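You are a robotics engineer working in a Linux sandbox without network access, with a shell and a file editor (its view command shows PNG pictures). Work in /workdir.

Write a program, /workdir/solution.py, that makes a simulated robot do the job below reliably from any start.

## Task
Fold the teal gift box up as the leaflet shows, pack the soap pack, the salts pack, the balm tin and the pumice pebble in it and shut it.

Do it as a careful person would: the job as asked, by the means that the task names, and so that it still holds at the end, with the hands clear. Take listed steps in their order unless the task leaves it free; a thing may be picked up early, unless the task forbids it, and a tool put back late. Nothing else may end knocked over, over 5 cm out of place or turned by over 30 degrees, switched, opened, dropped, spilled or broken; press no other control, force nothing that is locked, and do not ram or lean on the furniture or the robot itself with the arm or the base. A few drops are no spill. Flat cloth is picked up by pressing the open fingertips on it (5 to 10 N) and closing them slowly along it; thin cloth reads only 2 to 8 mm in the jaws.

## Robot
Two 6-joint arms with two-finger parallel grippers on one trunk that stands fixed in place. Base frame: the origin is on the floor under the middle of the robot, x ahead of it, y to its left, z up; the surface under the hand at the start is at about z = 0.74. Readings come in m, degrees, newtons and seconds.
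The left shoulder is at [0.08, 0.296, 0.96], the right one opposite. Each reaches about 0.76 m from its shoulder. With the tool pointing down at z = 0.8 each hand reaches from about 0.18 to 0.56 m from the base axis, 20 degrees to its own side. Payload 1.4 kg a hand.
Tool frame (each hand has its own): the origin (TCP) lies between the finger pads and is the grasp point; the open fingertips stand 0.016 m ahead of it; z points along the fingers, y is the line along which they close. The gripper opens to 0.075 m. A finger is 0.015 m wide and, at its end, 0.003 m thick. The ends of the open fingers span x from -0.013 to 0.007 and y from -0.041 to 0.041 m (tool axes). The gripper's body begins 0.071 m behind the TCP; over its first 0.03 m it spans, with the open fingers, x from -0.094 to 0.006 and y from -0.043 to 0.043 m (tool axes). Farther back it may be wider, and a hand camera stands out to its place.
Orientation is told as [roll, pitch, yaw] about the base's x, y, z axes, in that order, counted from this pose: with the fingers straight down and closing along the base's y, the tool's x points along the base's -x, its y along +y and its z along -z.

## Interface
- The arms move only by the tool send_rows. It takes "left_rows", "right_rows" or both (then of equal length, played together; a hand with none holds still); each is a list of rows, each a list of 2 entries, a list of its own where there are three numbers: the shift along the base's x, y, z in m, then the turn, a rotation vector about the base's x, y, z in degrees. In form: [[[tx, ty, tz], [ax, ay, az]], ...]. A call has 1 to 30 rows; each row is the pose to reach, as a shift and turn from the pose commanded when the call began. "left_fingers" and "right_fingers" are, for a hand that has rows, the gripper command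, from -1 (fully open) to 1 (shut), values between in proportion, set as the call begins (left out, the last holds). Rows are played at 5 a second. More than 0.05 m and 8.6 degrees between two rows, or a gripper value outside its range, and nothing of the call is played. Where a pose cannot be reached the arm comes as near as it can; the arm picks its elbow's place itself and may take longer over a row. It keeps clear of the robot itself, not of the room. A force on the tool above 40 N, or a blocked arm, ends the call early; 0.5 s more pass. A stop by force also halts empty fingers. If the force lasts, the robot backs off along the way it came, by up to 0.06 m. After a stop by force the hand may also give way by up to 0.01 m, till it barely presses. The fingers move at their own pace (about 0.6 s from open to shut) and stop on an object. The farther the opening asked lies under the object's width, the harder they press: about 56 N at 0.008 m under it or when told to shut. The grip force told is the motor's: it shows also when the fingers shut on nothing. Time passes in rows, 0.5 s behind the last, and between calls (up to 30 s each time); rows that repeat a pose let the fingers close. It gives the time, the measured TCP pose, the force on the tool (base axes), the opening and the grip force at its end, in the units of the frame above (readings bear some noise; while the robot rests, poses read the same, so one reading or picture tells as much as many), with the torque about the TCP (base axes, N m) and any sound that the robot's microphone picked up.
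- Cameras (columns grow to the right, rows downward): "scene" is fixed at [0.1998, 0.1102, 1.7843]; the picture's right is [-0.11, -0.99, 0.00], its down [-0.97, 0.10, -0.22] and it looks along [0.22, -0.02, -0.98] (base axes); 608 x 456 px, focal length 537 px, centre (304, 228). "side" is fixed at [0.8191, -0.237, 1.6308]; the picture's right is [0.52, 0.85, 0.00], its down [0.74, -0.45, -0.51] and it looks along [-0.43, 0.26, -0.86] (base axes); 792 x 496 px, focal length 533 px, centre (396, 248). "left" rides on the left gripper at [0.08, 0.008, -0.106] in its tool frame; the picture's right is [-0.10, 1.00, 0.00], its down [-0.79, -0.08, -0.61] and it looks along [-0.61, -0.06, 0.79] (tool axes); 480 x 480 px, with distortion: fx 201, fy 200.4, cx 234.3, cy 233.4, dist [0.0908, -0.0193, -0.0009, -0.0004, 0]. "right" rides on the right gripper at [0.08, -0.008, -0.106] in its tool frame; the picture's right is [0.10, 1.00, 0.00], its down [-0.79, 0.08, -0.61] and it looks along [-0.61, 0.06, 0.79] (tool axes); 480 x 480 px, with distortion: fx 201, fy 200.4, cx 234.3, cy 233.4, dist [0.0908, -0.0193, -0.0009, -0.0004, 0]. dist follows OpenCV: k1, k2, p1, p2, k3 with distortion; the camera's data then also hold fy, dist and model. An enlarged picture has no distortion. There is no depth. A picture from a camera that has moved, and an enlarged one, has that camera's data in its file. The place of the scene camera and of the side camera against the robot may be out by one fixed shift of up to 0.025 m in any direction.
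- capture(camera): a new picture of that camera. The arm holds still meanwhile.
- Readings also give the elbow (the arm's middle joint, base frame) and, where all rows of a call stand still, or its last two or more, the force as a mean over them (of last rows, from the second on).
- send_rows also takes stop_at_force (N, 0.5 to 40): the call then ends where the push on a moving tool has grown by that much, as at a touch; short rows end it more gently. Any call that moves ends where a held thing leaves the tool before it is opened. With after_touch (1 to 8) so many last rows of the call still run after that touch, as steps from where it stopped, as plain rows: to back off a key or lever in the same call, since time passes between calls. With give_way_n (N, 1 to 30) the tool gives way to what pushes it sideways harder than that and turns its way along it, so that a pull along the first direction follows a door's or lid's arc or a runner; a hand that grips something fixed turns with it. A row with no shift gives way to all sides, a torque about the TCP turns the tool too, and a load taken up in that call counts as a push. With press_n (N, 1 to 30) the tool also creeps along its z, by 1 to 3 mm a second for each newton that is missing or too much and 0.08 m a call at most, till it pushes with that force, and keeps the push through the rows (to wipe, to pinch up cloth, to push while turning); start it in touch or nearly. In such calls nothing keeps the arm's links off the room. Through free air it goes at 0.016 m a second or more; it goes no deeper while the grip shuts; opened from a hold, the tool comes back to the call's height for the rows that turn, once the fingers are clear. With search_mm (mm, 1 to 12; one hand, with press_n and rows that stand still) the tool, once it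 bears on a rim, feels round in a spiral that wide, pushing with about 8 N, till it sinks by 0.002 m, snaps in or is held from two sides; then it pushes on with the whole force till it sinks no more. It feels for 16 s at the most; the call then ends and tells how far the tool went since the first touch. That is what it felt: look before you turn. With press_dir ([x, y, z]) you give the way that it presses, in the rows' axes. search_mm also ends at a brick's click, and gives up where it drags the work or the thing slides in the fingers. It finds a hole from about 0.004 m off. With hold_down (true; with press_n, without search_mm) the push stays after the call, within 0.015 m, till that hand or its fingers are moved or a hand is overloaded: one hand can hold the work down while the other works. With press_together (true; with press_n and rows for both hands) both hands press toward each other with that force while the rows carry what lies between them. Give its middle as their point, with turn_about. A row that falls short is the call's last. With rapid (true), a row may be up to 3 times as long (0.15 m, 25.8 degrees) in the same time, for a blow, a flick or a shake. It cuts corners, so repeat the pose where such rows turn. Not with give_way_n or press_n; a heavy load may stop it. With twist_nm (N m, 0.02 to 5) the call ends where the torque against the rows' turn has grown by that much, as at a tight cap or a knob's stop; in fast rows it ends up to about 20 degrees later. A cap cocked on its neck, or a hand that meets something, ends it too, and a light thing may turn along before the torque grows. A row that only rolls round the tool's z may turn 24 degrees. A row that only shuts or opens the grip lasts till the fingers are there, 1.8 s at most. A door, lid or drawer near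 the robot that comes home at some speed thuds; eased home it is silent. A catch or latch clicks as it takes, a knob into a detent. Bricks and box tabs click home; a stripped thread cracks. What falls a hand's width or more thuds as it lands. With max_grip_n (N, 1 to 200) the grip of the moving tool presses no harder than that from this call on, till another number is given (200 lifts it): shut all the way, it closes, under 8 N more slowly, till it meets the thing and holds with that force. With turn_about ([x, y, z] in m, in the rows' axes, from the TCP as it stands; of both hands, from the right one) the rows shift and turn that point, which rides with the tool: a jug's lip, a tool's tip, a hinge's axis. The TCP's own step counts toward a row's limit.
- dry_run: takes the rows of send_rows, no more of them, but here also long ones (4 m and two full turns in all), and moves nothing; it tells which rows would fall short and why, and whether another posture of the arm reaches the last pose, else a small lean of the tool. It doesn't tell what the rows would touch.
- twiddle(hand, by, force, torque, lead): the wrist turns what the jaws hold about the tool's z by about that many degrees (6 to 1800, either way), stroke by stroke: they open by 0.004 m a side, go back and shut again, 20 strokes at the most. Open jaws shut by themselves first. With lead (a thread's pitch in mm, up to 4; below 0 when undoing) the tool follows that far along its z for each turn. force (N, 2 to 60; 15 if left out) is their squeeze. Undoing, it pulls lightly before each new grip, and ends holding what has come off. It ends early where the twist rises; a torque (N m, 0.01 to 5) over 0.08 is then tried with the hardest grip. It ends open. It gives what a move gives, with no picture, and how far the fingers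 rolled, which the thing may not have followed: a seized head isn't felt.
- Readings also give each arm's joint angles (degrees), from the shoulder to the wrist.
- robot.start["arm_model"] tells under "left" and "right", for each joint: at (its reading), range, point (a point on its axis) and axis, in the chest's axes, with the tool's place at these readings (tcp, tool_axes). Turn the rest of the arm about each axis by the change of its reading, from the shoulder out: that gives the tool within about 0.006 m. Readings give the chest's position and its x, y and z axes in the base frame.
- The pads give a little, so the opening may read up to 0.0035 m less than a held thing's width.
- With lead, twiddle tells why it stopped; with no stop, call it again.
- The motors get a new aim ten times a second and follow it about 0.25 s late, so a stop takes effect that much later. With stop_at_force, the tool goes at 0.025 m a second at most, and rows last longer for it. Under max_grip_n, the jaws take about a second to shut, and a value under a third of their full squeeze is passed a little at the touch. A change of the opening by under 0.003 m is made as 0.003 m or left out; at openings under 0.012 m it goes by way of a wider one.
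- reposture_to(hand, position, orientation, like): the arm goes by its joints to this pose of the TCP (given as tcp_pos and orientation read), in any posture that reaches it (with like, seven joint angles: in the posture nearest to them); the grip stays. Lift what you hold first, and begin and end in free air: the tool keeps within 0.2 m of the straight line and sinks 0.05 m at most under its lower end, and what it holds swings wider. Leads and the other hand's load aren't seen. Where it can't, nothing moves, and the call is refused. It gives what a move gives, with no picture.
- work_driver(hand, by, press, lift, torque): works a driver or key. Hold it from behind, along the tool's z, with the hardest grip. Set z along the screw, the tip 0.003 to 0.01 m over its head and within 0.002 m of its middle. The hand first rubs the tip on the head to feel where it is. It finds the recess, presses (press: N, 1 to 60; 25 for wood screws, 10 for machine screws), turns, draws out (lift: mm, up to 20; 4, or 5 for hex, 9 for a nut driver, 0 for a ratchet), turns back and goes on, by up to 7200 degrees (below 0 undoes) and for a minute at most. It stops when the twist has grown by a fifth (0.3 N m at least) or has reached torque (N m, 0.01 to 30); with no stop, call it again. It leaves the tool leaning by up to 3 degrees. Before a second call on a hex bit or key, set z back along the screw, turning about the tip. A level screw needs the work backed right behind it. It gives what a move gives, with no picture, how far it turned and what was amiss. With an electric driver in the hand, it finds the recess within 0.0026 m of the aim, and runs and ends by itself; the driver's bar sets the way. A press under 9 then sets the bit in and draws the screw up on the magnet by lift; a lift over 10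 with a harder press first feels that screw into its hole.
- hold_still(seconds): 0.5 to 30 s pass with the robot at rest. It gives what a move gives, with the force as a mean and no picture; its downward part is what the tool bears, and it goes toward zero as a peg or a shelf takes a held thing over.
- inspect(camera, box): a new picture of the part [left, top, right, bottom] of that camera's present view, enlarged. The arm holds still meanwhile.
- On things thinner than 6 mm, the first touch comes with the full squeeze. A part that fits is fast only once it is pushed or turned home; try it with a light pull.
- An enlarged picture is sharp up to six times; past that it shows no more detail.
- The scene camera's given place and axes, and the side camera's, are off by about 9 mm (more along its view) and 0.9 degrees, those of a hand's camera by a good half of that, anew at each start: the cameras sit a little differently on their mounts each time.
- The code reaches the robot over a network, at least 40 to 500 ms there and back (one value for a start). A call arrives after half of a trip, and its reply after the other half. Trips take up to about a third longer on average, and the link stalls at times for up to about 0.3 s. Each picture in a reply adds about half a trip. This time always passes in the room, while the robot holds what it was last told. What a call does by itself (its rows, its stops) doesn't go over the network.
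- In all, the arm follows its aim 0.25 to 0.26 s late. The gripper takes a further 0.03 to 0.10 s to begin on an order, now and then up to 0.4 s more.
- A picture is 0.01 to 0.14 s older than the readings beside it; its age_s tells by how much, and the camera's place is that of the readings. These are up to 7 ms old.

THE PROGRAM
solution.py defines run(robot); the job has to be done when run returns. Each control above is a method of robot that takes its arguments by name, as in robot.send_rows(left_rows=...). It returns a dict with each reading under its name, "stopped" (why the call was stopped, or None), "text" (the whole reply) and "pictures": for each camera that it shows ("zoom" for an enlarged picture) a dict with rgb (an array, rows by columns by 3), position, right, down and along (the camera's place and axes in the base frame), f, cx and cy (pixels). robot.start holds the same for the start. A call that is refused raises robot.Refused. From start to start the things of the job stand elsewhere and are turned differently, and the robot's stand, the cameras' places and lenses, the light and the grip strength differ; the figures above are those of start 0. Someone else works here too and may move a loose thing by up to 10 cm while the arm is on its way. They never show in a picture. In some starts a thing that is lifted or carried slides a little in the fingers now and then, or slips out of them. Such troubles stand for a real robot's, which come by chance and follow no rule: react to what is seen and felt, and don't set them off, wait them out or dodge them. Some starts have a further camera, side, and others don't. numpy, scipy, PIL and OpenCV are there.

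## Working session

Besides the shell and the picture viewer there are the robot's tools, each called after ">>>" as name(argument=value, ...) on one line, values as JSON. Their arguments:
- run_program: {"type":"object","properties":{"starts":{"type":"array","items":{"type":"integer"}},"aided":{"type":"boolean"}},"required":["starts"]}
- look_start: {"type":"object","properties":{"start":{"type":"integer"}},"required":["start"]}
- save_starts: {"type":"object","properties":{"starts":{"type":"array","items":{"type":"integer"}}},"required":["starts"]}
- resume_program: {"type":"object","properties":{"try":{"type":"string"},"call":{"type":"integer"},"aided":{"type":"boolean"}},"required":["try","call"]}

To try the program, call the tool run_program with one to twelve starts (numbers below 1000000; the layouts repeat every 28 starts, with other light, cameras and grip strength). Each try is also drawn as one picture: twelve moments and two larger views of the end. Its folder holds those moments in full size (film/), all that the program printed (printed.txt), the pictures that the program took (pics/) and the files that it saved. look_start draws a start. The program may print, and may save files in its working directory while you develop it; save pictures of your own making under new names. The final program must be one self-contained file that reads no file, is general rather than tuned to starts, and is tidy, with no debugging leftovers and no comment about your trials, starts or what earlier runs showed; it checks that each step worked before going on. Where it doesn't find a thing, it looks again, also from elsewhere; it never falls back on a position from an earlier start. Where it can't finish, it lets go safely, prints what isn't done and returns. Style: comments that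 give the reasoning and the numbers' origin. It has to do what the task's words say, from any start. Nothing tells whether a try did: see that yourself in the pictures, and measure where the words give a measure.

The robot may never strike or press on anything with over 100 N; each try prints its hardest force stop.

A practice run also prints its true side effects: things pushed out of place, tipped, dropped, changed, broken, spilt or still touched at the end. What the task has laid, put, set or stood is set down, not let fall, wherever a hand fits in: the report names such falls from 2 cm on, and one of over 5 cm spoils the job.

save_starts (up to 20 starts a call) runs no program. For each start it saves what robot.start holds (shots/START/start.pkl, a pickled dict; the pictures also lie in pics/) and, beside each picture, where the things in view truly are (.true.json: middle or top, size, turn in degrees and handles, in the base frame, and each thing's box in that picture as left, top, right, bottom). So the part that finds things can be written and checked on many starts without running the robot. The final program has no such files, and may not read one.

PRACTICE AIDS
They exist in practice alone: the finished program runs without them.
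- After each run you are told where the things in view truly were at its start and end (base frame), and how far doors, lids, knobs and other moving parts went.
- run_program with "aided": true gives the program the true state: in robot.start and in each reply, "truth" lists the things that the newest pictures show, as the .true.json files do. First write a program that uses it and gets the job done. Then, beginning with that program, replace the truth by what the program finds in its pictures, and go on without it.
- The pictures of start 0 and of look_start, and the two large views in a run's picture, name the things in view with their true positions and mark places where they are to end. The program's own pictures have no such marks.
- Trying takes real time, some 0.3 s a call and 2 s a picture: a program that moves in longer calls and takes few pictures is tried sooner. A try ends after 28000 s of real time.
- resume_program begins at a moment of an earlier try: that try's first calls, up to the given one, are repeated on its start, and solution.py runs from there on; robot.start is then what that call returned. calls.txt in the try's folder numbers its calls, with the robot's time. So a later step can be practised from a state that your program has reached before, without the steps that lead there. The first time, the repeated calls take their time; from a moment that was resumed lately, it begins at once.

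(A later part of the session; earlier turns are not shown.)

```bash
cd /workdir && cat src/p2.py
```

```text
# --------------------------------------------------------------------------------------------- the blank

class Panel:
    """A stiff piece of the blank: its outline when flat, and the crease by which it hangs on its parent."""

    def __init__(self, parent, crease, out, outline):
        self.parent = parent
        self.crease, self.out = vec(*crease, CARD / 2), vec(*out, 0)
        self.axis = cross(self.out, EZ)  # folding up turns about this
        corners = np.array([vec(*corner, CARD / 2) for corner in outline])
        if cross(corners, np.roll(corners, -1, 0))[:, 2].sum() < 0:
            corners = corners[::-1]
        sides = np.roll(corners, -1, 0) - corners
        self.corners, self.normals = corners, unit(cross(sides, EZ))
        self.length = ((corners - self.crease) @ self.out).max()
        # Points every 7 mm along the outline, with the way out of the panel at each.
        counts = (norm(sides) / 7).astype(int) + 1
        self.ring = np.vstack([a + d * (np.arange(n)[:, None] / n) for a, d, n in zip(corners, sides, counts)])
        self.edge = (self.ring + np.roll(self.ring, -1, 0)) / 2
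        self.edge_out = np.repeat(self.normals, counts, 0)

    def covers(self, points, margin=0.0):
        return (points @ self.normals.T - (self.corners * self.normals).sum(1)).max(-1) < margin


def make_panels():
    """The blank's pattern, measured in enlarged pictures. Parents come before their children."""
    def strip(y0, x0, y1, x1):
        return [(-x0, y0), (x0, y0), (x1, y1), (-x1, y1)]

    panels = {"floor": Panel(None, (0, 0), (0, 1), strip(-91.5, 101.5, 91.5, 101.5))}
    for name, parent, y0, x0, y1, x1 in (("front wall", "floor", 91.5, 103.5, 139.5, 103.5),
                                         ("wall top", "front wall", 139.5, 99, 146.5, 99),
                                         ("inner wall", "wall top", 146.5, 99, 191, 96),
                                         ("back wall", "floor", -91.5, 102, -139.5, 102),
                                         ("lid", "back wall", -139.5, 97, -312.6, 97),
                                         ("lid flap", "lid", -312.6, 91.3, -352.4, 79.6)):
        panels[name] = Panel(parent, (0, y0), (0, np.sign(y0)), strip(y0, x0, y1, x1))
    for end, s in (("far", 1), ("near", -1)):
        for name, parent, crease, out, outline in (
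                ("side", "floor", (101.5, 0), (s, 0), [(101.5, -88.2), (149.5, -88.2), (149.5, 88.2), (101.5, 88.2)]),
                ("front ear", end + " side", (126, 88.2), (0, 1),
                 [(105, 88.2), (148, 88.2), (148, 128), (137.5, 146.8), (105, 146.8)]),
                ("back ear", end + " side", (126, -88.2), (0, -1),
                 [(105, -88.2), (148, -88.2), (148, -124), (137.5, -142.7), (105, -142.7)]),
                ("wing", "lid", (97, -240), (s, 0),
                 [(97, -145.5), (108, -149), (124, -167), (136.3, -190), (136.3, -291), (97, -305.5)])):
            panels[f"{end} {name}"] = Panel(parent, (s * crease[0], crease[1]), out, [(s * x, y) for x, y in outline])
    for name, panel in panels.items():
        # Only cut edges show well: leave out the creases, and the stretches where the tabs stand out.
        keep = np.ones(len(panel.edge), bool)
        for other_name, other in panels.items():
            if other.parent == name or panel.parent == other_name:
                keep &= ~other.covers(panel.edge + panel.edge_out)
        keep &= (panel.edge[:, 1] < 190) | (np.abs(np.abs(panel.edge[:, 0]) - 56) > 19)
        panel.edge, panel.edge_out = panel.edge[keep], panel.edge_out[keep]
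    return panels


PANELS = make_panels()
CREASES = list(PANELS)[1:]


def lineage(name):
    """The creases that move a panel."""
    return [] if name == "floor" else [name] + lineage(PANELS[name].parent)


class Box:
    """The box's place (x, y, yaw) and crease angles, as a view on a vector of numbers."""

    SIZE = 3 + len(CREASES)

    def __init__(self, numbers):
        self.numbers = numbers

    def __getitem__(self, crease):
        return self.numbers[3 + CREASES.index(crease)]

    def __setitem__(self, crease, angle):
        self.numbers[3 + CREASES.index(crease)] = angle

    @property
    def origin(self):
        return vec(*self.numbers[:2], TABLE)

    @property
    def axes(self):
        return turn(EZ * self.numbers[2])

    def to_base(self, points):
        return points @ self.axes.T + self.origin

    def from_base(self, points):
        return (points - self.origin) @ self.axes

    def pose(self, p, axes, force=np.zeros(3), at=None, torque=np.zeros(3), pace=0.7):
        """A waypoint given in the box frame; the force acts at the point `at`, else between the fingertips."""
        torque = torque if at is None else torque + cross(at - p, force) / 1000
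        return Pose(self.to_base(p), self.axes @ axes, np.r_[self.axes @ force, self.axes @ torque], pace)

    def copy(self, shape=(), place=None):
        """This box with some creases at other angles, or at another place."""
        box = Box(np.r_[self.numbers[:3] if place is None else place, self.numbers[3:]])
        for name in shape:
            box[name] = shape[name]
        return box

    def pressed(self, place=None):
        """This box as it is under a hand that works on the lid: with the lid down on the table."""
        return self.copy({"back wall": 0, "lid": 0}, place)

    def on(self, name, p, axes):
        """A pose that rides on a panel, given in the flat pattern."""
        fold, shift = self.frames()[name]
        return Pose(fold @ p + shift, fold @ axes)

    def frames(self):
        """For each panel, the turn and shift that take its flat pattern into the base frame."""
        frames = {"floor": (self.axes, self.origin)}
        for name in CREASES:
            panel = PANELS[name]
            axes, shift = frames[panel.parent]
            fold = turn(panel.axis * self[name])
            frames[name] = axes @ fold, shift + axes @ (panel.crease - fold @ panel.crease)
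        return frames

    def outlines(self, names=PANELS):
        frames = self.frames()
        return np.vstack([PANELS[name].ring[::2] @ frames[name][0].T + frames[name][1] for name in names])

    def balls(self, names=PANELS):
        """The outlines of some panels where they stand above the table."""
        points = self.outlines(names)
        points = np.vstack([points[points[:, 2] > TABLE + 8], [0, 0, 0]])  # never empty
        return np.column_stack([points, np.full(len(points), CARD)])

    def edges(self, eye, names=PANELS):
        """Points where a face that is seen from the eye ends in a cut edge: places, directions, ways out, panels."""
        frames = self.frames()
        parts = []
        for name in names:
            panel, (axes, shift) = PANELS[name], frames[name]
            points, out = panel.edge @ axes.T + shift, panel.edge_out @ axes.T
            points = points + np.sign((eye - points) @ axes[:, 2:]) * axes[:, 2] * CARD / 2
            parts.append((points, cross(out, axes[:, 2]), out, np.full(len(points), name, object)))
        points, along, out, owner = map(np.concatenate, zip(*parts))
        seen = np.ones(len(points), bool)
        for name, (axes, shift) in frames.items():
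            a, b = (points - shift) @ axes, (eye - shift) @ axes
            part = (CARD / 2 - a[:, 2]) / (b[2] - a[:, 2] + 1e-9)
            hidden = (part > 0) & (part < 1) & PANELS[name].covers(a + (b - a) * part[:, None], 1.0)
            seen &= ~hidden | (owner == name)
        return points[seen], along[seen], out[seen], owner[seen]


# ------------------------------------------------------------------------------------------------- sight

def sample(image, pixels):
    flat = pixels.reshape(-1, pixels.shape[-2], 2).astype(np.float32)
    values = cv2.remap(image, flat, None, cv2.INTER_LINEAR, borderMode=cv2.BORDER_REPLICATE)
    return values.reshape(pixels.shape[:-1] + image.shape[2:])


class View:
    """A picture with its camera's lens and pose."""

    def __init__(self, camera, picture):
        self.camera = camera
        self.rgb = picture["rgb"].astype(np.float32)
        self.focal = vec(picture["f"], picture.get("fy") or picture["f"])
        self.centre = vec(picture["cx"], picture["cy"]) - 0.5
        self.dist = np.zeros(5) if picture.get("dist") is None else picture["dist"]
        self.eye = self.told_eye = vec(*picture["position"]) * 1000
        self.axes = self.told_axes = turn(turn_of(np.column_stack([picture[k] for k in ("right", "down", "along")])))
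        red, green, blue = np.moveaxis(self.rgb, -1, 0)
        self.teal = cv2.GaussianBlur((green + blue) / 2 - red, (0, 0), 0.7)
        # Whatever the shade: +1 on the card, -1 on the wooden table, about 0 on black, grey and white.
        self.vote = np.clip(self.teal / (self.rgb.mean(-1) + 25) * 4, -1, 1)
        self.free = np.ones(self.teal.shape, np.uint8)  # pixels that no arm hides

    def project(self, points):
        local = (points - self.eye) @ self.axes
        xy = local[..., :2] / np.maximum(local[..., 2:], 1.0)
        x, y = xy[..., :1], xy[..., 1:]
        k1, k2, p1, p2 = self.dist[:4]
        r2 = np.minimum(x * x + y * y, 3.5)  # the lens model holds only a little beyond the picture's corners
        skew = np.clip(2 * (p1 * y + p2 * x), -0.1, 0.1)
        return (xy * (1 + k1 * r2 + k2 * r2 * r2 + skew) + r2 * vec(p2, p1)) * self.focal + self.centre

    def hide(self, balls):
        """Mark what lies behind some balls, with a margin for the roughness of that model."""
        self.free[:] = 1
        rays = unit(balls[:, :3] - self.eye)
        u = unit(cross(rays, self.axes[:, 1]))
        angles = np.arange(0, 360, 30)[:, None, None]
        rings = balls[:, :3] + (balls[:, 3:] * 1.2 + 3) * (u * cos(angles) + cross(rays, u) * sin(angles))
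        ahead = ((rings - self.eye) @ self.axes[:, 2]).min(0) > 5
        for ring in np.moveaxis(self.project(rings[:, ahead]), 1, 0):
            cv2.fillConvexPoly(self.free, ring.astype(np.int32), 0)

    def shows(self, pixels):
        inside = ((pixels > 5) & (pixels < vec(*self.free.shape[::-1]) - 6)).all(-1)
        return inside & (sample(self.free, pixels) > 0)

    def silhouette(self, box):
        mask = np.zeros(self.free.shape, np.uint8)
        for name, (axes, shift) in box.frames().items():
            pixels = self.project(PANELS[name].ring @ axes.T + shift)
            cv2.fillPoly(mask, [np.clip(pixels * 8, -1e5, 1e5).astype(np.int32)], 1, shift=3)
        return mask

    def edges(self, box, names=PANELS):
        """The cut edges in this picture: points, panels, pixels and the unit step across the edge."""
        points, along, out, owner = box.edges(self.eye, names)
        pixels = self.project(points)
        across = unit((self.project(points + along) - pixels)[:, ::-1] * [1, -1])
        across *= np.sign(((self.project(points + out) - pixels) * across).sum(1))[:, None]
        shown = self.shows(pixels) if len(points) else np.zeros(0, bool)
        return points[shown], owner[shown], pixels[shown], across[shown]

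    def drops(self, pixels, across, reach, wide=False):
        """How far along each step the teal ends, and how clearly (0 to 1). Wide: it must not begin again."""
        steps = np.arange(-reach - 4, reach + 4.1, 0.5)
        line = pixels[:, None] + across[:, None] * steps[:, None]
        teal, vote = sample(self.teal, line), sample(self.vote, line)
        fall = teal[:, 5:-9] - teal[:, 9:-5]
        before, here, after = fall[:, :-2], fall[:, 1:-1], fall[:, 2:]
        good = (here >= before) & (here > after) & (vote[:, 3:-13] > 0.6) & self.shows(line)[:, 8:-8]
        if wide:
            good &= vote[:, 16:] < 0.4
        clear = np.where(good, here / np.maximum(teal[:, 3:-13], 25), 0)
        rows = np.arange(len(pixels))
        best = rows, (np.minimum(clear, 0.6) * (1 - 0.5 * np.abs(steps[8:-8]) / reach)).argmax(1)
        peak = 0.25 * (before - after)[best] / np.minimum((before - 2 * here + after)[best], -1e-6)
        return steps[8:-8][best[1]] + np.clip(peak, -0.5, 0.5), np.clip(clear[best] / 0.5, 0, 1)


class Sight:
    """Keeps one estimate of the box, of the arms' joint offsets and of the cameras' errors (a Kalman filter).

    The blank lies on a table of known height and its pattern is known, so each picture of it also calibrates
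    the camera that took it, and with a hand camera the place of the fingertips against the card.
    """

    # After the box's numbers: for each camera its arm's six joint offsets, if it has one, its shift and its turn.
    PARTS = {"left": slice(17, 29), "right": slice(29, 41), "scene": slice(41, 47)}
    APEX = vec(5.0, 39.8, 0.0)  # the fingertip's corner that stands out in the hand camera's picture

    def __init__(self, robot, arms):
        self.robot, self.arms = robot, {arm.name: arm for arm in arms}
        self.state = np.zeros(47)
        self.box = Box(self.state[:Box.SIZE])
        for arm in arms:
            arm.offset, arm.shift, _ = np.split(self.state[self.PARTS[arm.name]], [6, 9])
        hand = [1.0, 1.5, 1.5, 2.5, 2.5, 2.5, 4, 4, 4, 0.4, 0.4, 0.4]
        self.postures = {arm.name: arm.joints for arm in arms}  # at each arm's last picture
        self.cov = np.diag(vec(50, 50, 20, *[0.1] * len(CREASES), *hand, *hand, 12, 12, 15, 0.6, 0.6, 0.6) ** 2)
        self.bent = set()  # creases that have been worked on, and may creep or sag
        self.mounts = {}
        for arm in arms:
            view, pose = View(arm.name, robot.start["pictures"][arm.name]), arm.pose
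            self.mounts[arm.name] = (view.eye - pose.p) @ pose.R, pose.R.T @ view.axes
        self.told_mounts = dict(self.mounts)
        self.scene = View("scene", robot.start["pictures"]["scene"])

    def take(self, camera, around=None):
        """A new picture; of the scene camera, enlarged to the given points if there are any."""
        if around is None:
            view = View(camera, self.robot.capture(camera=camera)["pictures"][camera])
        else:
            self.place(self.scene)
            pixels, size = self.scene.project(around), self.scene.free.shape[::-1]
            corners = np.r_[np.clip(pixels.min(0) - 20, 0, vec(*size) - 40), np.clip(pixels.max(0) + 20, 40, size)]
            view = View(camera, self.robot.inspect(camera=camera, box=corners.astype(int).tolist())["pictures"]["zoom"])
        if camera in self.arms:  # the arm may have settled further since its last readings
            arm, (eye, axes) = self.arms[camera], self.told_mounts[camera]
            arm.joints = arm.solve(Pose(view.eye - view.axes @ axes.T @ eye + arm.shift, view.axes @ axes.T))
        self.place(view)
        view.hide(np.vstack([arm.present_balls() for arm in self.arms.values()]))
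        return view

    def place(self, view):
        """Put a view's camera where the estimate has it. Gives the (axis, point) of each number that turns it."""
        error = self.state[self.PARTS[view.camera]]
        shifts = [(axis, None) for axis in np.eye(3)]
        if view.camera == "scene":
            view.eye, view.axes = view.told_eye + error[:3], turn(error[3:]) @ view.told_axes
            return shifts + [(axis, view.eye) for axis in np.eye(3)]
        arm, (eye, axes) = self.arms[view.camera], self.mounts[view.camera]
        pose, joint_axes, joint_points = arm.chain(arm.joints + arm.offset)
        tool = pose.R @ turn(error[9:])
        view.eye, view.axes = pose.p + tool @ eye, tool @ axes
        return list(zip(joint_axes, joint_points)) + shifts + [(axis, pose.p) for axis in pose.R.T]

    def find_mount(self, view):
        """Find a hand camera's place on its hand from the two open fingertips, dark against table or card."""
        view.eye, view.axes = told, axes = self.told_mounts[view.camera]
        green = cv2.GaussianBlur(view.rgb[..., 1], (0, 0), 0.8)
        apexes = np.array([self.APEX, self.APEX * [1, -1, 1]])
        pixels = view.project(apexes)
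        down = unit((pixels[0] - pixels[1])[::-1] * [-1, 1])
        # The tip's outline in pixels from its apex, outward and downward, traced in the pictures.
        outline = np.array([(-5.0, 12), (-4.5, 8.5), (-3.7, 5), (-2.5, 1.8), (-1, 0.2), (1, 0.2), (2.7, 2), (4.7, 5),
                            (7, 8.5), (9.5, 12)])
        normals = unit(np.gradient(outline, axis=0)[:, ::-1] * [1, -1])
        shifts = np.stack(np.meshgrid(*[np.arange(-28, 28.1, 0.33)] * 2), -1).reshape(-1, 1, 2)
        found = []
        for pixel, opposite in (pixels, pixels[::-1]):
            frame = np.array([unit(pixel - opposite), down])
            outside, inside = (sample(green, pixel + shifts + (outline + side * normals) @ frame) for side in (1, -1))
            contrast = np.sqrt(np.maximum(outside - inside, 0)).mean(1) ** 2
            if contrast.max() < 20:
                return False
            found.append(pixel + shifts[contrast.argmax(), 0])

        def miss(eye):
            view.eye = eye
            return np.r_[(view.project(apexes) - found).ravel(), (eye - told) * 0.02]

        fit = least_squares(miss, told)
        if np.abs(fit.fun[:4]).max() > 2.5:
            return False
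        self.mounts[view.camera] = fit.x, axes
        return True

    def loosen(self, shift, creases=(), by=0.0):
        """Allow for the box having slid by about so many mm, and for some creases having turned."""
        spread = np.zeros(len(self.state))
        spread[:3] = shift, shift, shift / 3
        for name in creases:
            spread[3 + CREASES.index(name)] = by
        self.cov += np.diag(spread ** 2)

    def slopes(self, view, points, owner, pixels, across):
        """How many pixels each edge point moves across its edge for one unit of each number of the estimate."""
        pull = np.stack([((view.project(points + step) - pixels) * across).sum(1) for step in np.eye(3)], 1)

        def slope(axis, point):
            return pull @ axis if point is None else np.radians((pull * cross(axis, points - point)).sum(1))

        slopes = np.zeros((len(points), len(self.state)))
        slopes[:, :3] = np.column_stack([slope(EX, None), slope(EY, None), slope(EZ, self.box.origin)])
        frames = self.box.frames()
        for i, name in enumerate(CREASES):
            panel, (axes, shift) = PANELS[name], frames[name]
            carried = np.isin(owner, [other for other in PANELS if name in lineage(other)])
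            slopes[:, 3 + i] = carried * slope(axes @ panel.axis, axes @ panel.crease + shift)
        slopes[:, self.PARTS[view.camera]] = -np.column_stack([slope(*screw) for screw in self.place(view)])
        return slopes, norm(pull)

    def measure(self, view, reach, names):
        """For the model's edge points in a picture: miss in pixels, clearness, slopes and pixels per mm."""
        self.place(view)
        points, owner, pixels, across = view.edges(self.box, names)
        wide = reach > 6  # from far off, only the outer silhouette can be told from its neighbours
        if wide and len(points):
            outer = sample(view.silhouette(self.box), pixels + 6 * across) == 0
            points, owner, pixels, across = points[outer], owner[outer], pixels[outer], across[outer]
        if len(points) < 8:
            return np.zeros(0), np.zeros(0), np.zeros((0, len(self.state))), np.zeros(0)
        return *view.drops(pixels, across, reach, wide), *self.slopes(view, points, owner, pixels, across)

    def fit(self, views, prior, reaches, names=PANELS):
        """Draw the model's edges onto the pictures'. Gives the new covariance and the part of them that match."""
        known = np.linalg.inv(self.cov)
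        for reach in reaches:
            miss, clear, slopes, scale = map(np.concatenate, zip(*[self.measure(view, reach, names) for view in views]))
            # Neighbouring points err alike, so each counts as no better than 1 pixel and 1 mm.
            weight = (clear > 0.3) * clear / (1 + scale ** 2 + (reach / 6) ** 2)
            step = np.zeros(len(self.state))
            for tolerance in (reach, reach / 2, reach / 4, reach / 4):
                trust = weight / (1 + ((miss - slopes @ step) / tolerance) ** 2) ** 2
                cov = np.linalg.inv(known + slopes.T @ (slopes * trust[:, None]))
                step = cov @ (slopes.T @ (trust * miss) + known @ (prior - self.state))
            self.state += step
        for view in views:
            self.place(view)
        return cov, ((clear > 0.3) & (np.abs(miss - slopes @ step) < 1 + scale)).sum() / (len(miss) + 10)

    def agreement(self, view, box, names):
        """How well some panels lie on the picture's cut edges, and the whole silhouette on its teal."""
        points, _, pixels, across = view.edges(box, names)
        score = 0.0
        if len(points):
            miss, clear = view.drops(pixels, across, 3)
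            score = (clear * (1 - (miss / 4) ** 2) - 0.35).sum()
        pixels_per_mm = view.focal[0] / norm(view.eye - box.to_base(PANELS[names[0]].crease))
        mask = view.silhouette(box) & view.free
        return score + cv2.mean(view.vote - 0.3, mask)[0] * cv2.countNonZero(mask) / (80 * pixels_per_mm ** 2)

    def update(self, views, slid=0.3, moved=()):
        """Take in pictures of one moment. `moved` holds, for each part that was worked on, the shapes to try.

        False, and nothing changed, if the model doesn't fit.
        """
        saved = self.state.copy(), self.cov.copy()
        worked = [name for shapes in moved for name in shapes[0]]
        self.bent.update(worked, [name for name in CREASES if "ear" in name and PANELS[name].parent in worked])
        self.loosen(slid, self.bent, 2)
        self.loosen(0, worked, 8)
        for view in views:
            if view.camera in self.arms:  # an arm's errors change with its posture
                joints, errors = self.arms[view.camera].joints, np.arange(9) + self.PARTS[view.camera].start
                change = 0.2 + min(np.abs(joints - self.postures[view.camera]).max() / 40, 1)
                self.cov[errors, errors] += change * vec(*[0.25] * 6, 1.5, 1.5, 1.5) ** 2
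                self.postures[view.camera] = joints
        prior = self.state.copy()
        still = [name for name in PANELS if not set(lineage(name)) & set(worked)]
        self.fit(views, prior, (40, 28, 18, 10, 5), still)
        for shapes in moved:
            names = [name for name in PANELS if set(lineage(name)) & set(shapes[0])]

            def score(shape):
                for name, angle in shape.items():
                    self.box[name] = Box(prior)[name] = angle
                return sum(self.agreement(view, self.box, names) for view in views)

            score(max(shapes, key=score))
        self.cov, matched = self.fit(views, prior, (5, 4, 3))
        self.matched = matched  #D
        if matched < 0.45:
            self.state[:], self.cov = saved
            for view in views:
                self.place(view)
        return matched >= 0.45

    def search(self, view, yaws):
        """Find the box anywhere in a whole scene picture, by sliding its silhouette over the teal."""
        votes = cv2.copyMakeBorder((view.vote - 0.3) * view.free, *[100] * 4, cv2.BORDER_CONSTANT)
        for trials in (yaws, np.arange(-6, 7, 2)):
            results = []
            for yaw in self.state[2] + trials:
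                box = Box(np.r_[self.state[:2], yaw, self.state[3:Box.SIZE]])
                mask = view.silhouette(box)
                u, v, width, height = cv2.boundingRect(mask)
                match = cv2.matchTemplate(votes, mask[v:v + height, u:u + width].astype(np.float32), cv2.TM_CCORR)
                _, score, _, corner = cv2.minMaxLoc(match)
                results.append((score, yaw, *(view.project(box.origin) + corner - (u + 100, v + 100))))
            _, yaw, *pixel = max(results)
            place = least_squares(lambda xy: view.project(vec(*xy, TABLE)) - pixel, self.state[:2]).x
            self.state[:3] = *place, (yaw + 180) % 360 - 180

    def table_edge(self, view):
        """The x of the table's near edge, which runs along y: where wood begins. None if it doesn't show."""
        xs, ys = np.arange(150.0, 380), np.arange(-450.0, 450, 4)
        pixels = view.project(np.stack(np.broadcast_arrays(xs, ys[:, None], TABLE), -1))
        bare = view.shows(pixels) & (sample(cv2.dilate(view.silhouette(self.box), np.ones((9, 9))), pixels) == 0)
        wood = -sample(view.teal, pixels)
        bare = bare[:, 6:] & bare[:, :-6]
        rise = ((wood[:, 6:] - wood[:, :-6]) * bare).sum(0) / (bare.sum(0) + 10)
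        return xs[3 + rise.argmax()] if rise.max() > 6 else None



# The things to pack: length and width as they lie.
THINGS = {"soap pack": (75, 50), "pumice pebble": (74, 44), "salts pack": (70, 46), "balm tin": (52, 52)}
THING_HEIGHT = 22.0
Sighting = namedtuple("Sighting", "misfit place yaw")


def find_things(view, middle, reach, step, boxed=False):
    """The things that show within (x, y) reach of a point: patches of their size that are neither wood nor card.

    The picture is first redrawn on a grid with this step, at the height of the things' tops.
    """
    def distance(mask):
        return cv2.distanceTransform(mask.astype(np.uint8), cv2.DIST_L2, 5) * step

    level = TABLE + CARD * boxed
    xs, ys = (np.arange(c - r, c + r, step) for c, r in zip(middle, reach))
    pixels = view.project(np.stack(np.broadcast_arrays(xs, ys[:, None], level + THING_HEIGHT - 2), -1))
    shown, vote = view.shows(pixels), sample(view.vote, pixels)
    rgb = cv2.GaussianBlur(sample(view.rgb, pixels), (0, 0), 1.5 / step)
    # Colours are taken against those of the wood nearby, which cancels the camera's cast.
    usual = np.median(view.rgb[view.vote <= max(-0.35, np.percentile(view.vote, 3))], 0)
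    wood = np.where((shown & (vote < -0.3))[..., None], rgb, usual)
    wood = cv2.medianBlur(wood.astype(np.uint8), int(130 / step) | 1) + 10.0
    red, green, blue = np.moveaxis(np.log((rgb + 10) / wood), -1, 0)
    strength = np.clip(np.log(wood[..., 0] / wood[..., 2]), 0.2, 0.4)
    red, blue = (red - green) / strength, (blue - green) / strength
    card = distance(distance(vote > 0.8) < 3) < 6
    strange = (blue + np.abs(red) > 0.36) & ~card | ~shown  # shadows are less blue than wood, and don't count
    core = 15.0  # patches are thinned by this much, which parts those that touch
    count, labels = cv2.connectedComponents((distance(strange) > core).astype(np.uint8))
    found = {}
    for label in range(1, count):
        away = distance(labels != label) - core
        patch, around = (away < 4) & strange, (away > 8) & (away < 18)
        points = np.argwhere(patch)[:, ::-1] * step + (xs[0], ys[0])
        axes = np.linalg.eigh(np.cov(points.T))[1][:, ::-1]
        size = np.ptp(points @ axes, axis=0) + step
        if size[0] < 64:  # glare can take the tin's red away, so it is told by its size
            name = "balm tin"
        elif ((red + blue > 0.65) & (blue > red))[patch].mean() > 0.2:
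            name = "salts pack"
        else:  # the soap is evenly lighter than the wood, the pebble speckled
            name = "soap pack" if np.percentile(green[patch], 35) > 0.02 else "pumice pebble"
        excess = size - THINGS[name]  # a thing's sides add to its patch
        clear = shown[patch].mean() > 0.97 and (card if boxed else ~strange & (vote < -0.2))[around].mean() > 0.45
        sighting = Sighting(np.abs(excess - 3).max(), vec(*points.mean(0), level), atan2(axes[1, 0], axes[0, 0]))
        if clear and -11 < excess.min() and excess.max() < 26 and sighting.misfit <= found.get(name, sighting).misfit:
            found[name] = sighting
    return found
```

```bash
cd /workdir && sed -n 1,420p src/p3.py
```

```text
# ----------------------------------------------------------------------------------------------- the job

# Where the things go in the box, clear of the lid's wings and flap and with room for the fingers between the rows.
SPOTS = {"soap pack": (43, 36), "pumice pebble": (-43, 36), "salts pack": (43, -36), "balm tin": (-43, -36)}
GENTLE = 12.0  # a squeeze that carries ten times a thing's weight and spares the cartons


def shapes(name, angles):
    return [{name: angle} for angle in angles]


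def raised(pose, by, pace=0.7):
    return Pose(pose.p + EZ * by, pose.R, pace=pace)


def pressing(pose, newtons):
    return pose._replace(load=vec(0, 0, -newtons, 0, 0, 0))


def landing(pose):
    """Waypoints down to a pose that presses. The tips touch first and take the load next, for joints that are
    wound up in the air would swing them aside."""
    return raised(pose, 12, 0.35), raised(pose, -6, 0.13), pressing(pose, -0.6 * pose.load[2]), pose


class Flap:
    """One hand's poses at a flap, in the plane across its crease.

    The jaws straddle the flap: the inner fingertip is on the box's side of the crease, the outer pad at the free
    edge. `rock` leans the hand towards the box; `lean` tilts it along the crease, which only helps the reach.
    """

    INSIDE = 20.0  # where the inner tip comes down; closing draws it about 8 mm towards the crease
    STEEP = 24.0  # from this angle on, the closing jaws turn a flap upright

    def __init__(self, box, name, arm, along, facing, lean):
        self.box, self.name, self.arm, self.lean = box, name, arm, lean * facing
        panel = PANELS[name]
        self.out = panel.out
        self.crease = panel.crease + panel.axis * along
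        self.length = panel.length
        self.wide = panel.length + self.INSIDE + 7  # the opening with which the jaws come down
        self.facing = panel.axis * facing
        self.dip, self.last = 0.0, 40.0  # how far the hand may rock either way
        self.steep = self.STEEP
        self.level = -4.7  # the rock at which both fingertips bear, one on the card and one on the table

    @property
    def angle(self):
        return self.box[self.name]

    def ray(self, angle):
        return self.out * cos(angle) + EZ * sin(angle)

    def axes(self, rock):
        return turn(self.ray(rock) * self.lean) @ tool_axes(self.ray(rock - 90), self.facing)

    def straddle(self, rock, width, press=0.0, inside=0.0, above=0.0, pace=0.7):
        """The inner tip `inside` the crease, pressing."""
        tip = self.crease - self.out * inside + EZ * (above + CARD / 2)
        jaw, corner = self.ray(rock) * width, self.ray(rock + 90) * 5 * abs(sin(self.lean))
        return self.box.pose(tip + jaw / 2 + corner, self.axes(rock), -EZ * press, tip, pace=pace)

    def inner_tip(self):
        pose = self.arm.pose
        across = pose.R[:, 1] @ self.box.axes
        return self.box.from_base(pose.p) - across * np.sign(across @ self.out) * self.arm.width / 2

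    def by_faces(self, angle, press=0.0, torque=0.0, pace=0.7, box=None):
        """The flap at this angle, with its outer 22 mm between the pads."""
        box = (box or self.box.pressed()).copy({self.name: angle})
        pose = box.on(self.name, self.crease + self.out * (self.length - 22), self.axes(-90))
        return pose._replace(load=np.r_[-EZ * press, box.axes @ cross(self.out, EZ) * torque], pace=pace)


class Job:
    HOME = vec(405, 50, -6)  # the box's x, y and yaw at which the arms reach all its parts best

    def __init__(self, robot):
        self.motion = Motion(robot)
        self.left, self.right = self.arms = self.motion.arms
        self.sight = Sight(robot, self.arms)
        self.box = self.sight.box
        self.edge, self.back = None, None  # x of the table's near edge, and of the end of the free space
        self.things = {}  # the last sighting of each thing that is still on the table

    # ------------------------------------------------------------------------------------ getting about

    def go(self, arm, *poses, **options):
        other = self.motion.other(arm)
        if other.pin and not other.load.any():  # a stop takes the pressure off both arms
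            self.motion.move({other: [other.pin]})
        return self.motion.move({arm: poses}, **options)

    def clamp(self, arm, pose):
        """Shut the jaws in a pose, and tell whether they hold one card. On one that yields, they take their time."""
        for squeeze in (50, 200, 45, 200):
            if self.go(arm, pose, width=0, squeeze=squeeze, wait=3) and arm.squeeze > 33:
                break
            where(arm, "weak %d" % squeeze)  #D
        return 1 < arm.width < 4

    def dwell(self):
        """A crease that is held folded for a while keeps 58 % of its angle, instead of 52 %."""
        self.motion.robot.hold_still(seconds=18)

    def rest_pose(self, arm):
        return Pose(vec(270, 480 * arm.side, 940), turn(EZ * 40 * arm.side) @ DOWN)

    def route(self, arm, goal, width):
        """Joint angles that lead up, across and down to a pose, by the lowest way that is clear."""
        start = arm.goal
        others, card = self.motion.other(arm).present_balls(), self.box.balls()
        rest = arm.solve(self.rest_pose(arm))

        def column(pose, height):
            """Straight up from a pose, drawing in towards the shoulder where the arm is too short for that."""
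            qs = []
            for z in np.linspace(pose.p[2], max(pose.p[2], height), 2 + int(max(height - pose.p[2], 0) / 40)):
                q = arm.solve(Pose(vec(*pose.p[:2], z), pose.R))
                qs.append(np.clip(q, arm.LOW + arm.offset, arm.HIGH + arm.offset))
            return qs if pose.p[2] < height else qs[:1]

        def across(a, b):
            rows = self.motion.rows_between(arm.chain(a)[0], arm.chain(b)[0])
            return list(np.linspace(a, b, 2 + int(max(rows / 0.8, np.abs(b - a).max() / 7))))[1:]

        best = None
        for detour, height in itertools.product((False, True), (75, 120, 180, 260)):
            up, down = column(start, TABLE + height), column(goal, TABLE + height)[::-1]
            middle = across(up[-1], rest) + across(rest, down[0]) if detour else across(up[-1], down[0])
            room = 99
            for q in middle[:-1]:
                balls = arm.balls(q, width)
                room = min(room, arm.clearance(q, width, others) + 8, gap(balls, card),
                           (balls[:, 2] - balls[:, 3]).min() - TABLE - THING_HEIGHT)
            if best is None or room > best[0] + 3:
                best = room, up[1:] + middle + down[1:]
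            if room > 15:
                break
        note("route %s %.0f" % (arm.name, best[0]), best[0] < 10)  #D
        return best[1]

    def travel(self, arm, goal, width=OPEN):
        for _ in range(3):
            # The last 9 mm go slowly, so that the arm doesn't swing past its aim.
            qs = self.route(arm, raised(goal, 9), max(width or 0, arm.width))
            qs += [arm.solve(raised(goal, above)) for above in (5, 2, 0)]
            if self.motion.play({arm: [(q, np.zeros(6)) for q in qs]}, width, wait=1):
                return
        raise GiveUp(f"the {arm.name} arm does not get to where it is needed")

    def release(self, arm):
        """Stop pressing and let go of the card, in that order: a hand that opened under load would hit the table."""
        arm.pin = None
        if arm.load.any():
            self.go(arm, raised(arm.goal, 0), raised(arm.goal, 3, 0.1))
        if 1 < arm.width < 14:
            self.go(arm, raised(arm.pose, 0), width=30, wait=1)

    def park(self, *arms):
        for arm in arms:
            if norm(arm.goal.p - self.rest_pose(arm).p) > 40:
                self.release(arm)
                self.travel(arm, self.rest_pose(arm), None)

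    def stand_clear(self):
        for arm in self.arms:
            self.release(arm)
        self.park(*sorted(self.arms, key=lambda arm: -arm.pose.p[2]))

    def obstacles(self, box, but=()):
        """The things on the table and the raised panels, but for those that hang on some creases, as balls."""
        balls = [box.balls([name for name in PANELS if not set(lineage(name)) & set(but)])]
        for name in set(self.things) - set(but):
            thing = self.things[name]
            grid = np.array(list(itertools.product((-1, 0, 1), (-1, 1), (0,)))) * (vec(*THINGS[name], 0) / 2 - 10)
            balls.append(np.column_stack([grid @ turn(EZ * thing.yaw).T + thing.place + EZ * 9, np.full(6, 13)]))
        return np.vstack(balls)

    def room(self, arm, pose, width, obstacles, others=None):
        """What is to spare in a pose: joint travel, and room to the robot, the table and the obstacles."""
        spare = arm.comfort([pose], width, others)
        if spare < 0:
            return spare
        hand = hand_balls(pose, width)
        return min(spare, (hand[:, 2] - hand[:, 3])[HAND_ABOVE_TIPS].min() - TABLE - 5, gap(hand, obstacles) - 2)

    # ------------------------------------------------------------------------------------------ looking

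    def look(self, arm, slid=0.3, moved=()):
        """Look at the box with a hand's camera and the scene camera. If it isn't as expected, look again with
        the arms out of the way, and give False: the hands are then no longer where they were."""
        views = [self.sight.take("scene", self.box.outlines())] + ([self.sight.take(arm.name)] if arm else [])
        good = self.sight.update(views, slid, moved)
        keep(views, self)  #D
        if not good:
            note("LOST %.2f" % self.sight.matched)  #D
            self.stand_clear()
            self.sight.search(self.sight.take("scene"), np.arange(-60, 61, 6))
            others = [shapes(name, range(0, 125, 5)) for name in CREASES if self.box[name] > 10]
            views = [self.sight.take("scene", self.box.outlines())]
            if not self.sight.update(views, 30, [*moved, *others]):
                keep(views, self)  #D
                raise GiveUp("the box is not seen in the shape it should have")
        return good

    def approach(self, arm, aim, width=OPEN):
        """Bring a hand to the pose that `aim` works out from the box's place, and measure that place from there."""
        for _ in range(3):
            before = self.box.origin
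            self.travel(arm, aim(), width)
            if self.look(arm, 2) and norm(self.box.origin - before) < 12:
                arm.trim()
                return
        raise GiveUp("the box is not seen from the hand")

    def survey(self):
        """Find the things on the table in enlarged pictures of its two halves."""
        self.stand_clear()
        self.things = {}
        for side in (1, -1):
            middle, reach = vec(480, side * 350), vec(290, 330)
            corners = [vec(*middle + reach * signs, TABLE) for signs in itertools.product((-1, 1), repeat=2)]
            for name, thing in find_things(self.sight.take("scene", np.array(corners)), middle, reach, 2).items():
                if thing.misfit <= self.things.get(name, thing).misfit:
                    self.things[name] = thing
        seen(self.things)  #D

    def find_blank(self):
        self.stand_clear()
        self.box.numbers[:2] = 450, 0
        for _ in range(3):
            scene = self.sight.take("scene")
            self.sight.search(scene, np.arange(-180, 180, 6))
            if self.sight.update([scene], 30):
                break
        else:
            raise GiveUp("the flat blank is not in view")
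        for x, y, z, yaw in ((400, 240, 940, 0), (330, 170, 930, -75), (400, 290, 880, -95)):
            self.motion.move({arm: [Pose(vec(x, y * arm.side, z), turn(EZ * yaw * arm.side) @ DOWN, pace=0.9)]
                              for arm in self.arms}, width=OPEN)
            for arm in self.arms:
                view = self.sight.take(arm.name)
                self.sight.find_mount(view)
                self.sight.update([view])
        self.sight.place(scene)
        self.edge = self.sight.table_edge(scene) or 150.0
        self.back = self.box.origin[0] + 215  # the leaflet stands behind the blank, just clear of its corners
        note("edge %s B%s" % (self.edge, berr()))  #D

    # ----------------------------------------------------------------------------------- moving the box

    def way_to(self, place):
        return [self.box.pressed(each) for each in np.linspace(self.box.numbers[:3], place, 4)]

    def places(self):
        """Places to work at, the best first: near home, and reached without shoving a thing."""
        def cost(place):
            shove = 0
            for box in self.way_to(place)[1:]:
                hull = cv2.convexHull(box.outlines()[:, :2].astype(np.float32))
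                for name, thing in self.things.items():
                    shove = max(shove, cv2.pointPolygonTest(hull, thing.place[:2].tolist(), True) + THINGS[name][0] / 2)
            return norm((place - self.HOME) * (1, 0.4, 1.5)) + 2 * shove + 50 * max(hull[..., 0].max() - self.back, 0)

        grid = itertools.product(range(378, 480, 14), range(-20, 160, 35), (-20, -13, -6, 0, 7))
        return sorted((place for place in grid if place[0] > self.edge + 65), key=cost)

    def suit(self, plan, good, what):
        """Get a plan whose merit is good, carrying the box to where there is one. `plan` gives (merit, plan)."""
        def merit(place):  # the box won't end exactly there
            return min(plan(self.box.copy(place=place + vec(4, 5, -1) * error))[0] for error in (-1, 0, 1))

        for lowest in (good, good - 4, good - 10):
            worth, best = plan(self.box)
            if worth >= lowest:
                return best
            merits = {}
            for place in self.places()[:100]:
                merits[place] = merit(place)
                if merits[place] >= good:
                    break
            self.carry(max(merits, key=merits.get))
        raise GiveUp(f"no arm can work at the {what}")

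    def carry(self, place):
        """Slide the box by its lid flap, which lies within the right arm's reach wherever the blank is."""
        flap = self.plan_flap("lid flap", self.box, self.way_to(place))[1]
        if flap is None:
            raise GiveUp("the box is out of reach")
        self.park(self.motion.other(flap.arm))
        self.seize(flap)
        aim = self.box.numbers[:3].copy()
        for _ in range(3):
            miss = place - self.box.numbers[:3]
            if (np.abs(miss) < (4, 10, 2)).all():
                break
            self.go(flap.arm, *[flap.by_faces(90, pace=0.35, box=self.box.pressed(aim + miss * part))
                                for part in (0.25, 0.5, 0.75, 1)], wait=1)
            aim += miss  # the soft arm trails under the box's friction
            self.box.numbers[:3] = place
            there = self.look(None, 10, [shapes("lid flap", [88])])
            note("carried %s to %s B%s" % (self.box.numbers[:3], np.round(place), berr()))  #D
            if not there:
                return
        self.let_go(flap)

    # -------------------------------------------------------------------------------------------- flaps

    def stances(self, name, box, leans):
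        """The hand may lean well towards its camera; the other way, the fingers' sloping edges would meet the card."""
        spots = {"side": (0, -50, 50), "wing": (-20, 20), "wall": (0, -22, 22), "flap": (0, -40, 40)}[name[-4:]]
        choices = itertools.product(self.arms, spots, (1, -1), leans)
        return [Flap(box, name, *choice) for choice in choices]

    def plan_flap(self, name, box, way=()):
        """The arm and stance that can rock farthest at a flap, leaning along the crease no more than needed.

        The hand must also be able to hold the flap with the box at each place along a way.
        """
        obstacles = self.obstacles(box.pressed(), [name])
        plans = []
        for flap in self.stances(name, box, (0, 6, -6, 12, -12)):  # a pad that leans more catches the edge by a corner only
            arm = flap.arm

            def free(rock):
                width = flap.wide if rock < 0 else flap.length
                extreme = flap.by_faces(90 + rock) if rock > 0 else flap.straddle(rock, width, 0, 12, 10)
                return min(self.room(arm, flap.straddle(rock, width, 20, flap.INSIDE * (rock < 0)), width, obstacles),
                           arm.comfort([extreme])) > 2

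            # The outer fingertip has to come down either on the table or, with the flap's edge, well beyond it.
            inland = box.to_base(flap.crease + flap.out * flap.length)[0] - self.edge
            room = min(self.room(arm, flap.straddle(0, flap.wide, 0, flap.INSIDE, above), flap.wide,
                                 obstacles) for above in (0, 35))
            if room < 2 or -9 < inland < 16 or inland < 8 - flap.length or not free(-3):
                continue
            if way and arm.comfort([raised(flap.by_faces(90, box=each), up) for each in way for up in (0, 45)]) < 3:
                continue
            flap.last = max(itertools.takewhile(free, (20, 30, 40, 45, 50, 55, 60)), default=0)
            if inland < 0:  # the outer finger can dip below the table's top
                flap.dip = min(itertools.takewhile(free, (-10, -15, -20)), default=0)
            extras = flap.last - flap.dip - 1.4 * abs(flap.lean) + min(room, 15)
            stretch = max(55 - arm.solve(flap.straddle(0, flap.wide))[2], 0)  # a straight arm doesn't land truly
            plans.append((min(flap.last, 40) + 0.3 * extras - stretch, flap))
        return max(plans, key=lambda plan: plan[0], default=(0, None))

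    def plan_fold(self, name, box, most):
        """The stance in which a hand that holds a flap by its faces can turn it farthest."""
        plans, obstacles = [], self.obstacles(box.pressed(), [name])
        for flap in self.stances(name, box, (0, 12, -12, 24, 36)):
            def free(rock):
                return self.room(flap.arm, flap.by_faces(90 + rock, rock / 5), CARD, obstacles) > 1

            if min(self.room(flap.arm, flap.straddle(0, OPEN, 0, 20, up), OPEN, obstacles) for up in (0, 55)) > 1:
                flap.last = max(itertools.takewhile(free, np.linspace(0, most - 90, 13)[[0, 4, 7, 9, 10, 11, 12]]), default=0)
                plans.append((90 + flap.last - 0.05 * abs(flap.lean), flap))
        return max(plans, key=lambda plan: plan[0], default=(0, None))

    def bite(self, flap, press):
        """Pin the card beside a flap's crease with the inner tip, and close the outer pad on the flap's edge.

        A flat edge is only caught with the outer tip on the table. So the hand lands a little on that tip, and
        slowly rocks off it under a light squeeze, which draws it up to the edge just before it lifts.
        Gives the rock at which the hand then stands and the height at which it reads, or None if it has no hold.
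        """
        arm = flap.arm
        first = flap.dip or min(flap.level + flap.angle / 2, -1.5)
        span = flap.length * cos(flap.angle - first)
        if not self.go(arm, *landing(flap.straddle(first, flap.wide, press, flap.INSIDE)), width=flap.wide):
            return None
        landed = flap.inner_tip()
        sunk = np.clip(landed[2] - CARD, -8, 4)
        tip(flap, "down")  #D
        rocks = np.full(6, first) if flap.dip or flap.angle > 17 else np.linspace(first, first + 6, 14)
        if not self.go(arm, *[flap.straddle(rock, span + 18, press, 18) for rock in rocks], width=span + 2, squeeze=5):
            return None
        slid = (flap.inner_tip() - landed) @ flap.out
        tip(flap, "pinch %.1f slid %.0f" % (first, slid))  #D
        if not flap.dip and flap.angle < 4:  # a tip that stays put while the jaws close bears all the weight
            flap.level += np.interp(slid, (2, 5, 9, 13), (-1.2, 0, 0, 1.2))
        return (rocks[-1], sunk) if arm.width > span + 3 else None

    def stroke(self, flap, press):
        """Bend a flap up from the table: the hand rocks about its inner tip and takes the edge along by friction.

        The squeeze is the most that the inner tip's friction holds: if that tip slides, the edge is shaken off.
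        Gives the angles at which the flap may now rest, by what the jaws felt.
        """
        arm, hold = flap.arm, self.bite(flap, press)
        low, high = flap.angle - 12, flap.angle + 9
        if hold:
            first, sunk = hold
            span = flap.length * cos(flap.angle - first)
            # Past 15 degrees the crease has given and the inner tip slides into it. Only an edge that lies well up
            # the pad stays on through that, so a flap that is still flat gets a short stroke first.
            short = flap.angle - flap.dip < 4 and flap.name != "inner wall"  # which has two creases to bend
            swing = 22 if short else min(min(flap.last, 55) - first, 80 - flap.angle)
            self.go(arm, *[flap.straddle(first + rock, span + inside, press, inside, sunk)
                           for rock in [0, 0, *np.linspace(0, swing, 1 + int(swing / 4.5))]
                           for inside in [np.interp(rock, (15, 30), (15, 3))]], width=span - 12, squeeze=0.6 * press)
            tip(flap, "rock")  #D
            high = max(high + 3, 0.75 * swing * (arm.width > span - 9))
        if arm.load.any():  # unload before opening, or the hand would drop onto the table
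            self.go(arm, pressing(arm.goal, 3))
        self.go(arm, raised(arm.goal, 0), width=flap.wide, wait=1)
        self.go(arm, raised(arm.goal, 20))
        return np.arange(max(low, 0), high + 1, 3)

    def hover(self, flap):
        self.approach(flap.arm, lambda: flap.straddle(0, flap.wide, 0, 12, max(35, flap.length * sin(flap.angle) + 12)))

    def pry(self, flap):
        """Stroke a flap till it stands steeply enough for the jaws, which would only jam a flatter one."""
        note("flap %s %s c%s f%s lean %d %d..%d" % (flap.name, flap.arm.name, flap.crease[:2], flap.facing[:2], flap.lean, flap.dip, flap.last))  #D
        self.hover(flap)
        for attempt in range(12):
            if flap.angle >= flap.steep:
```

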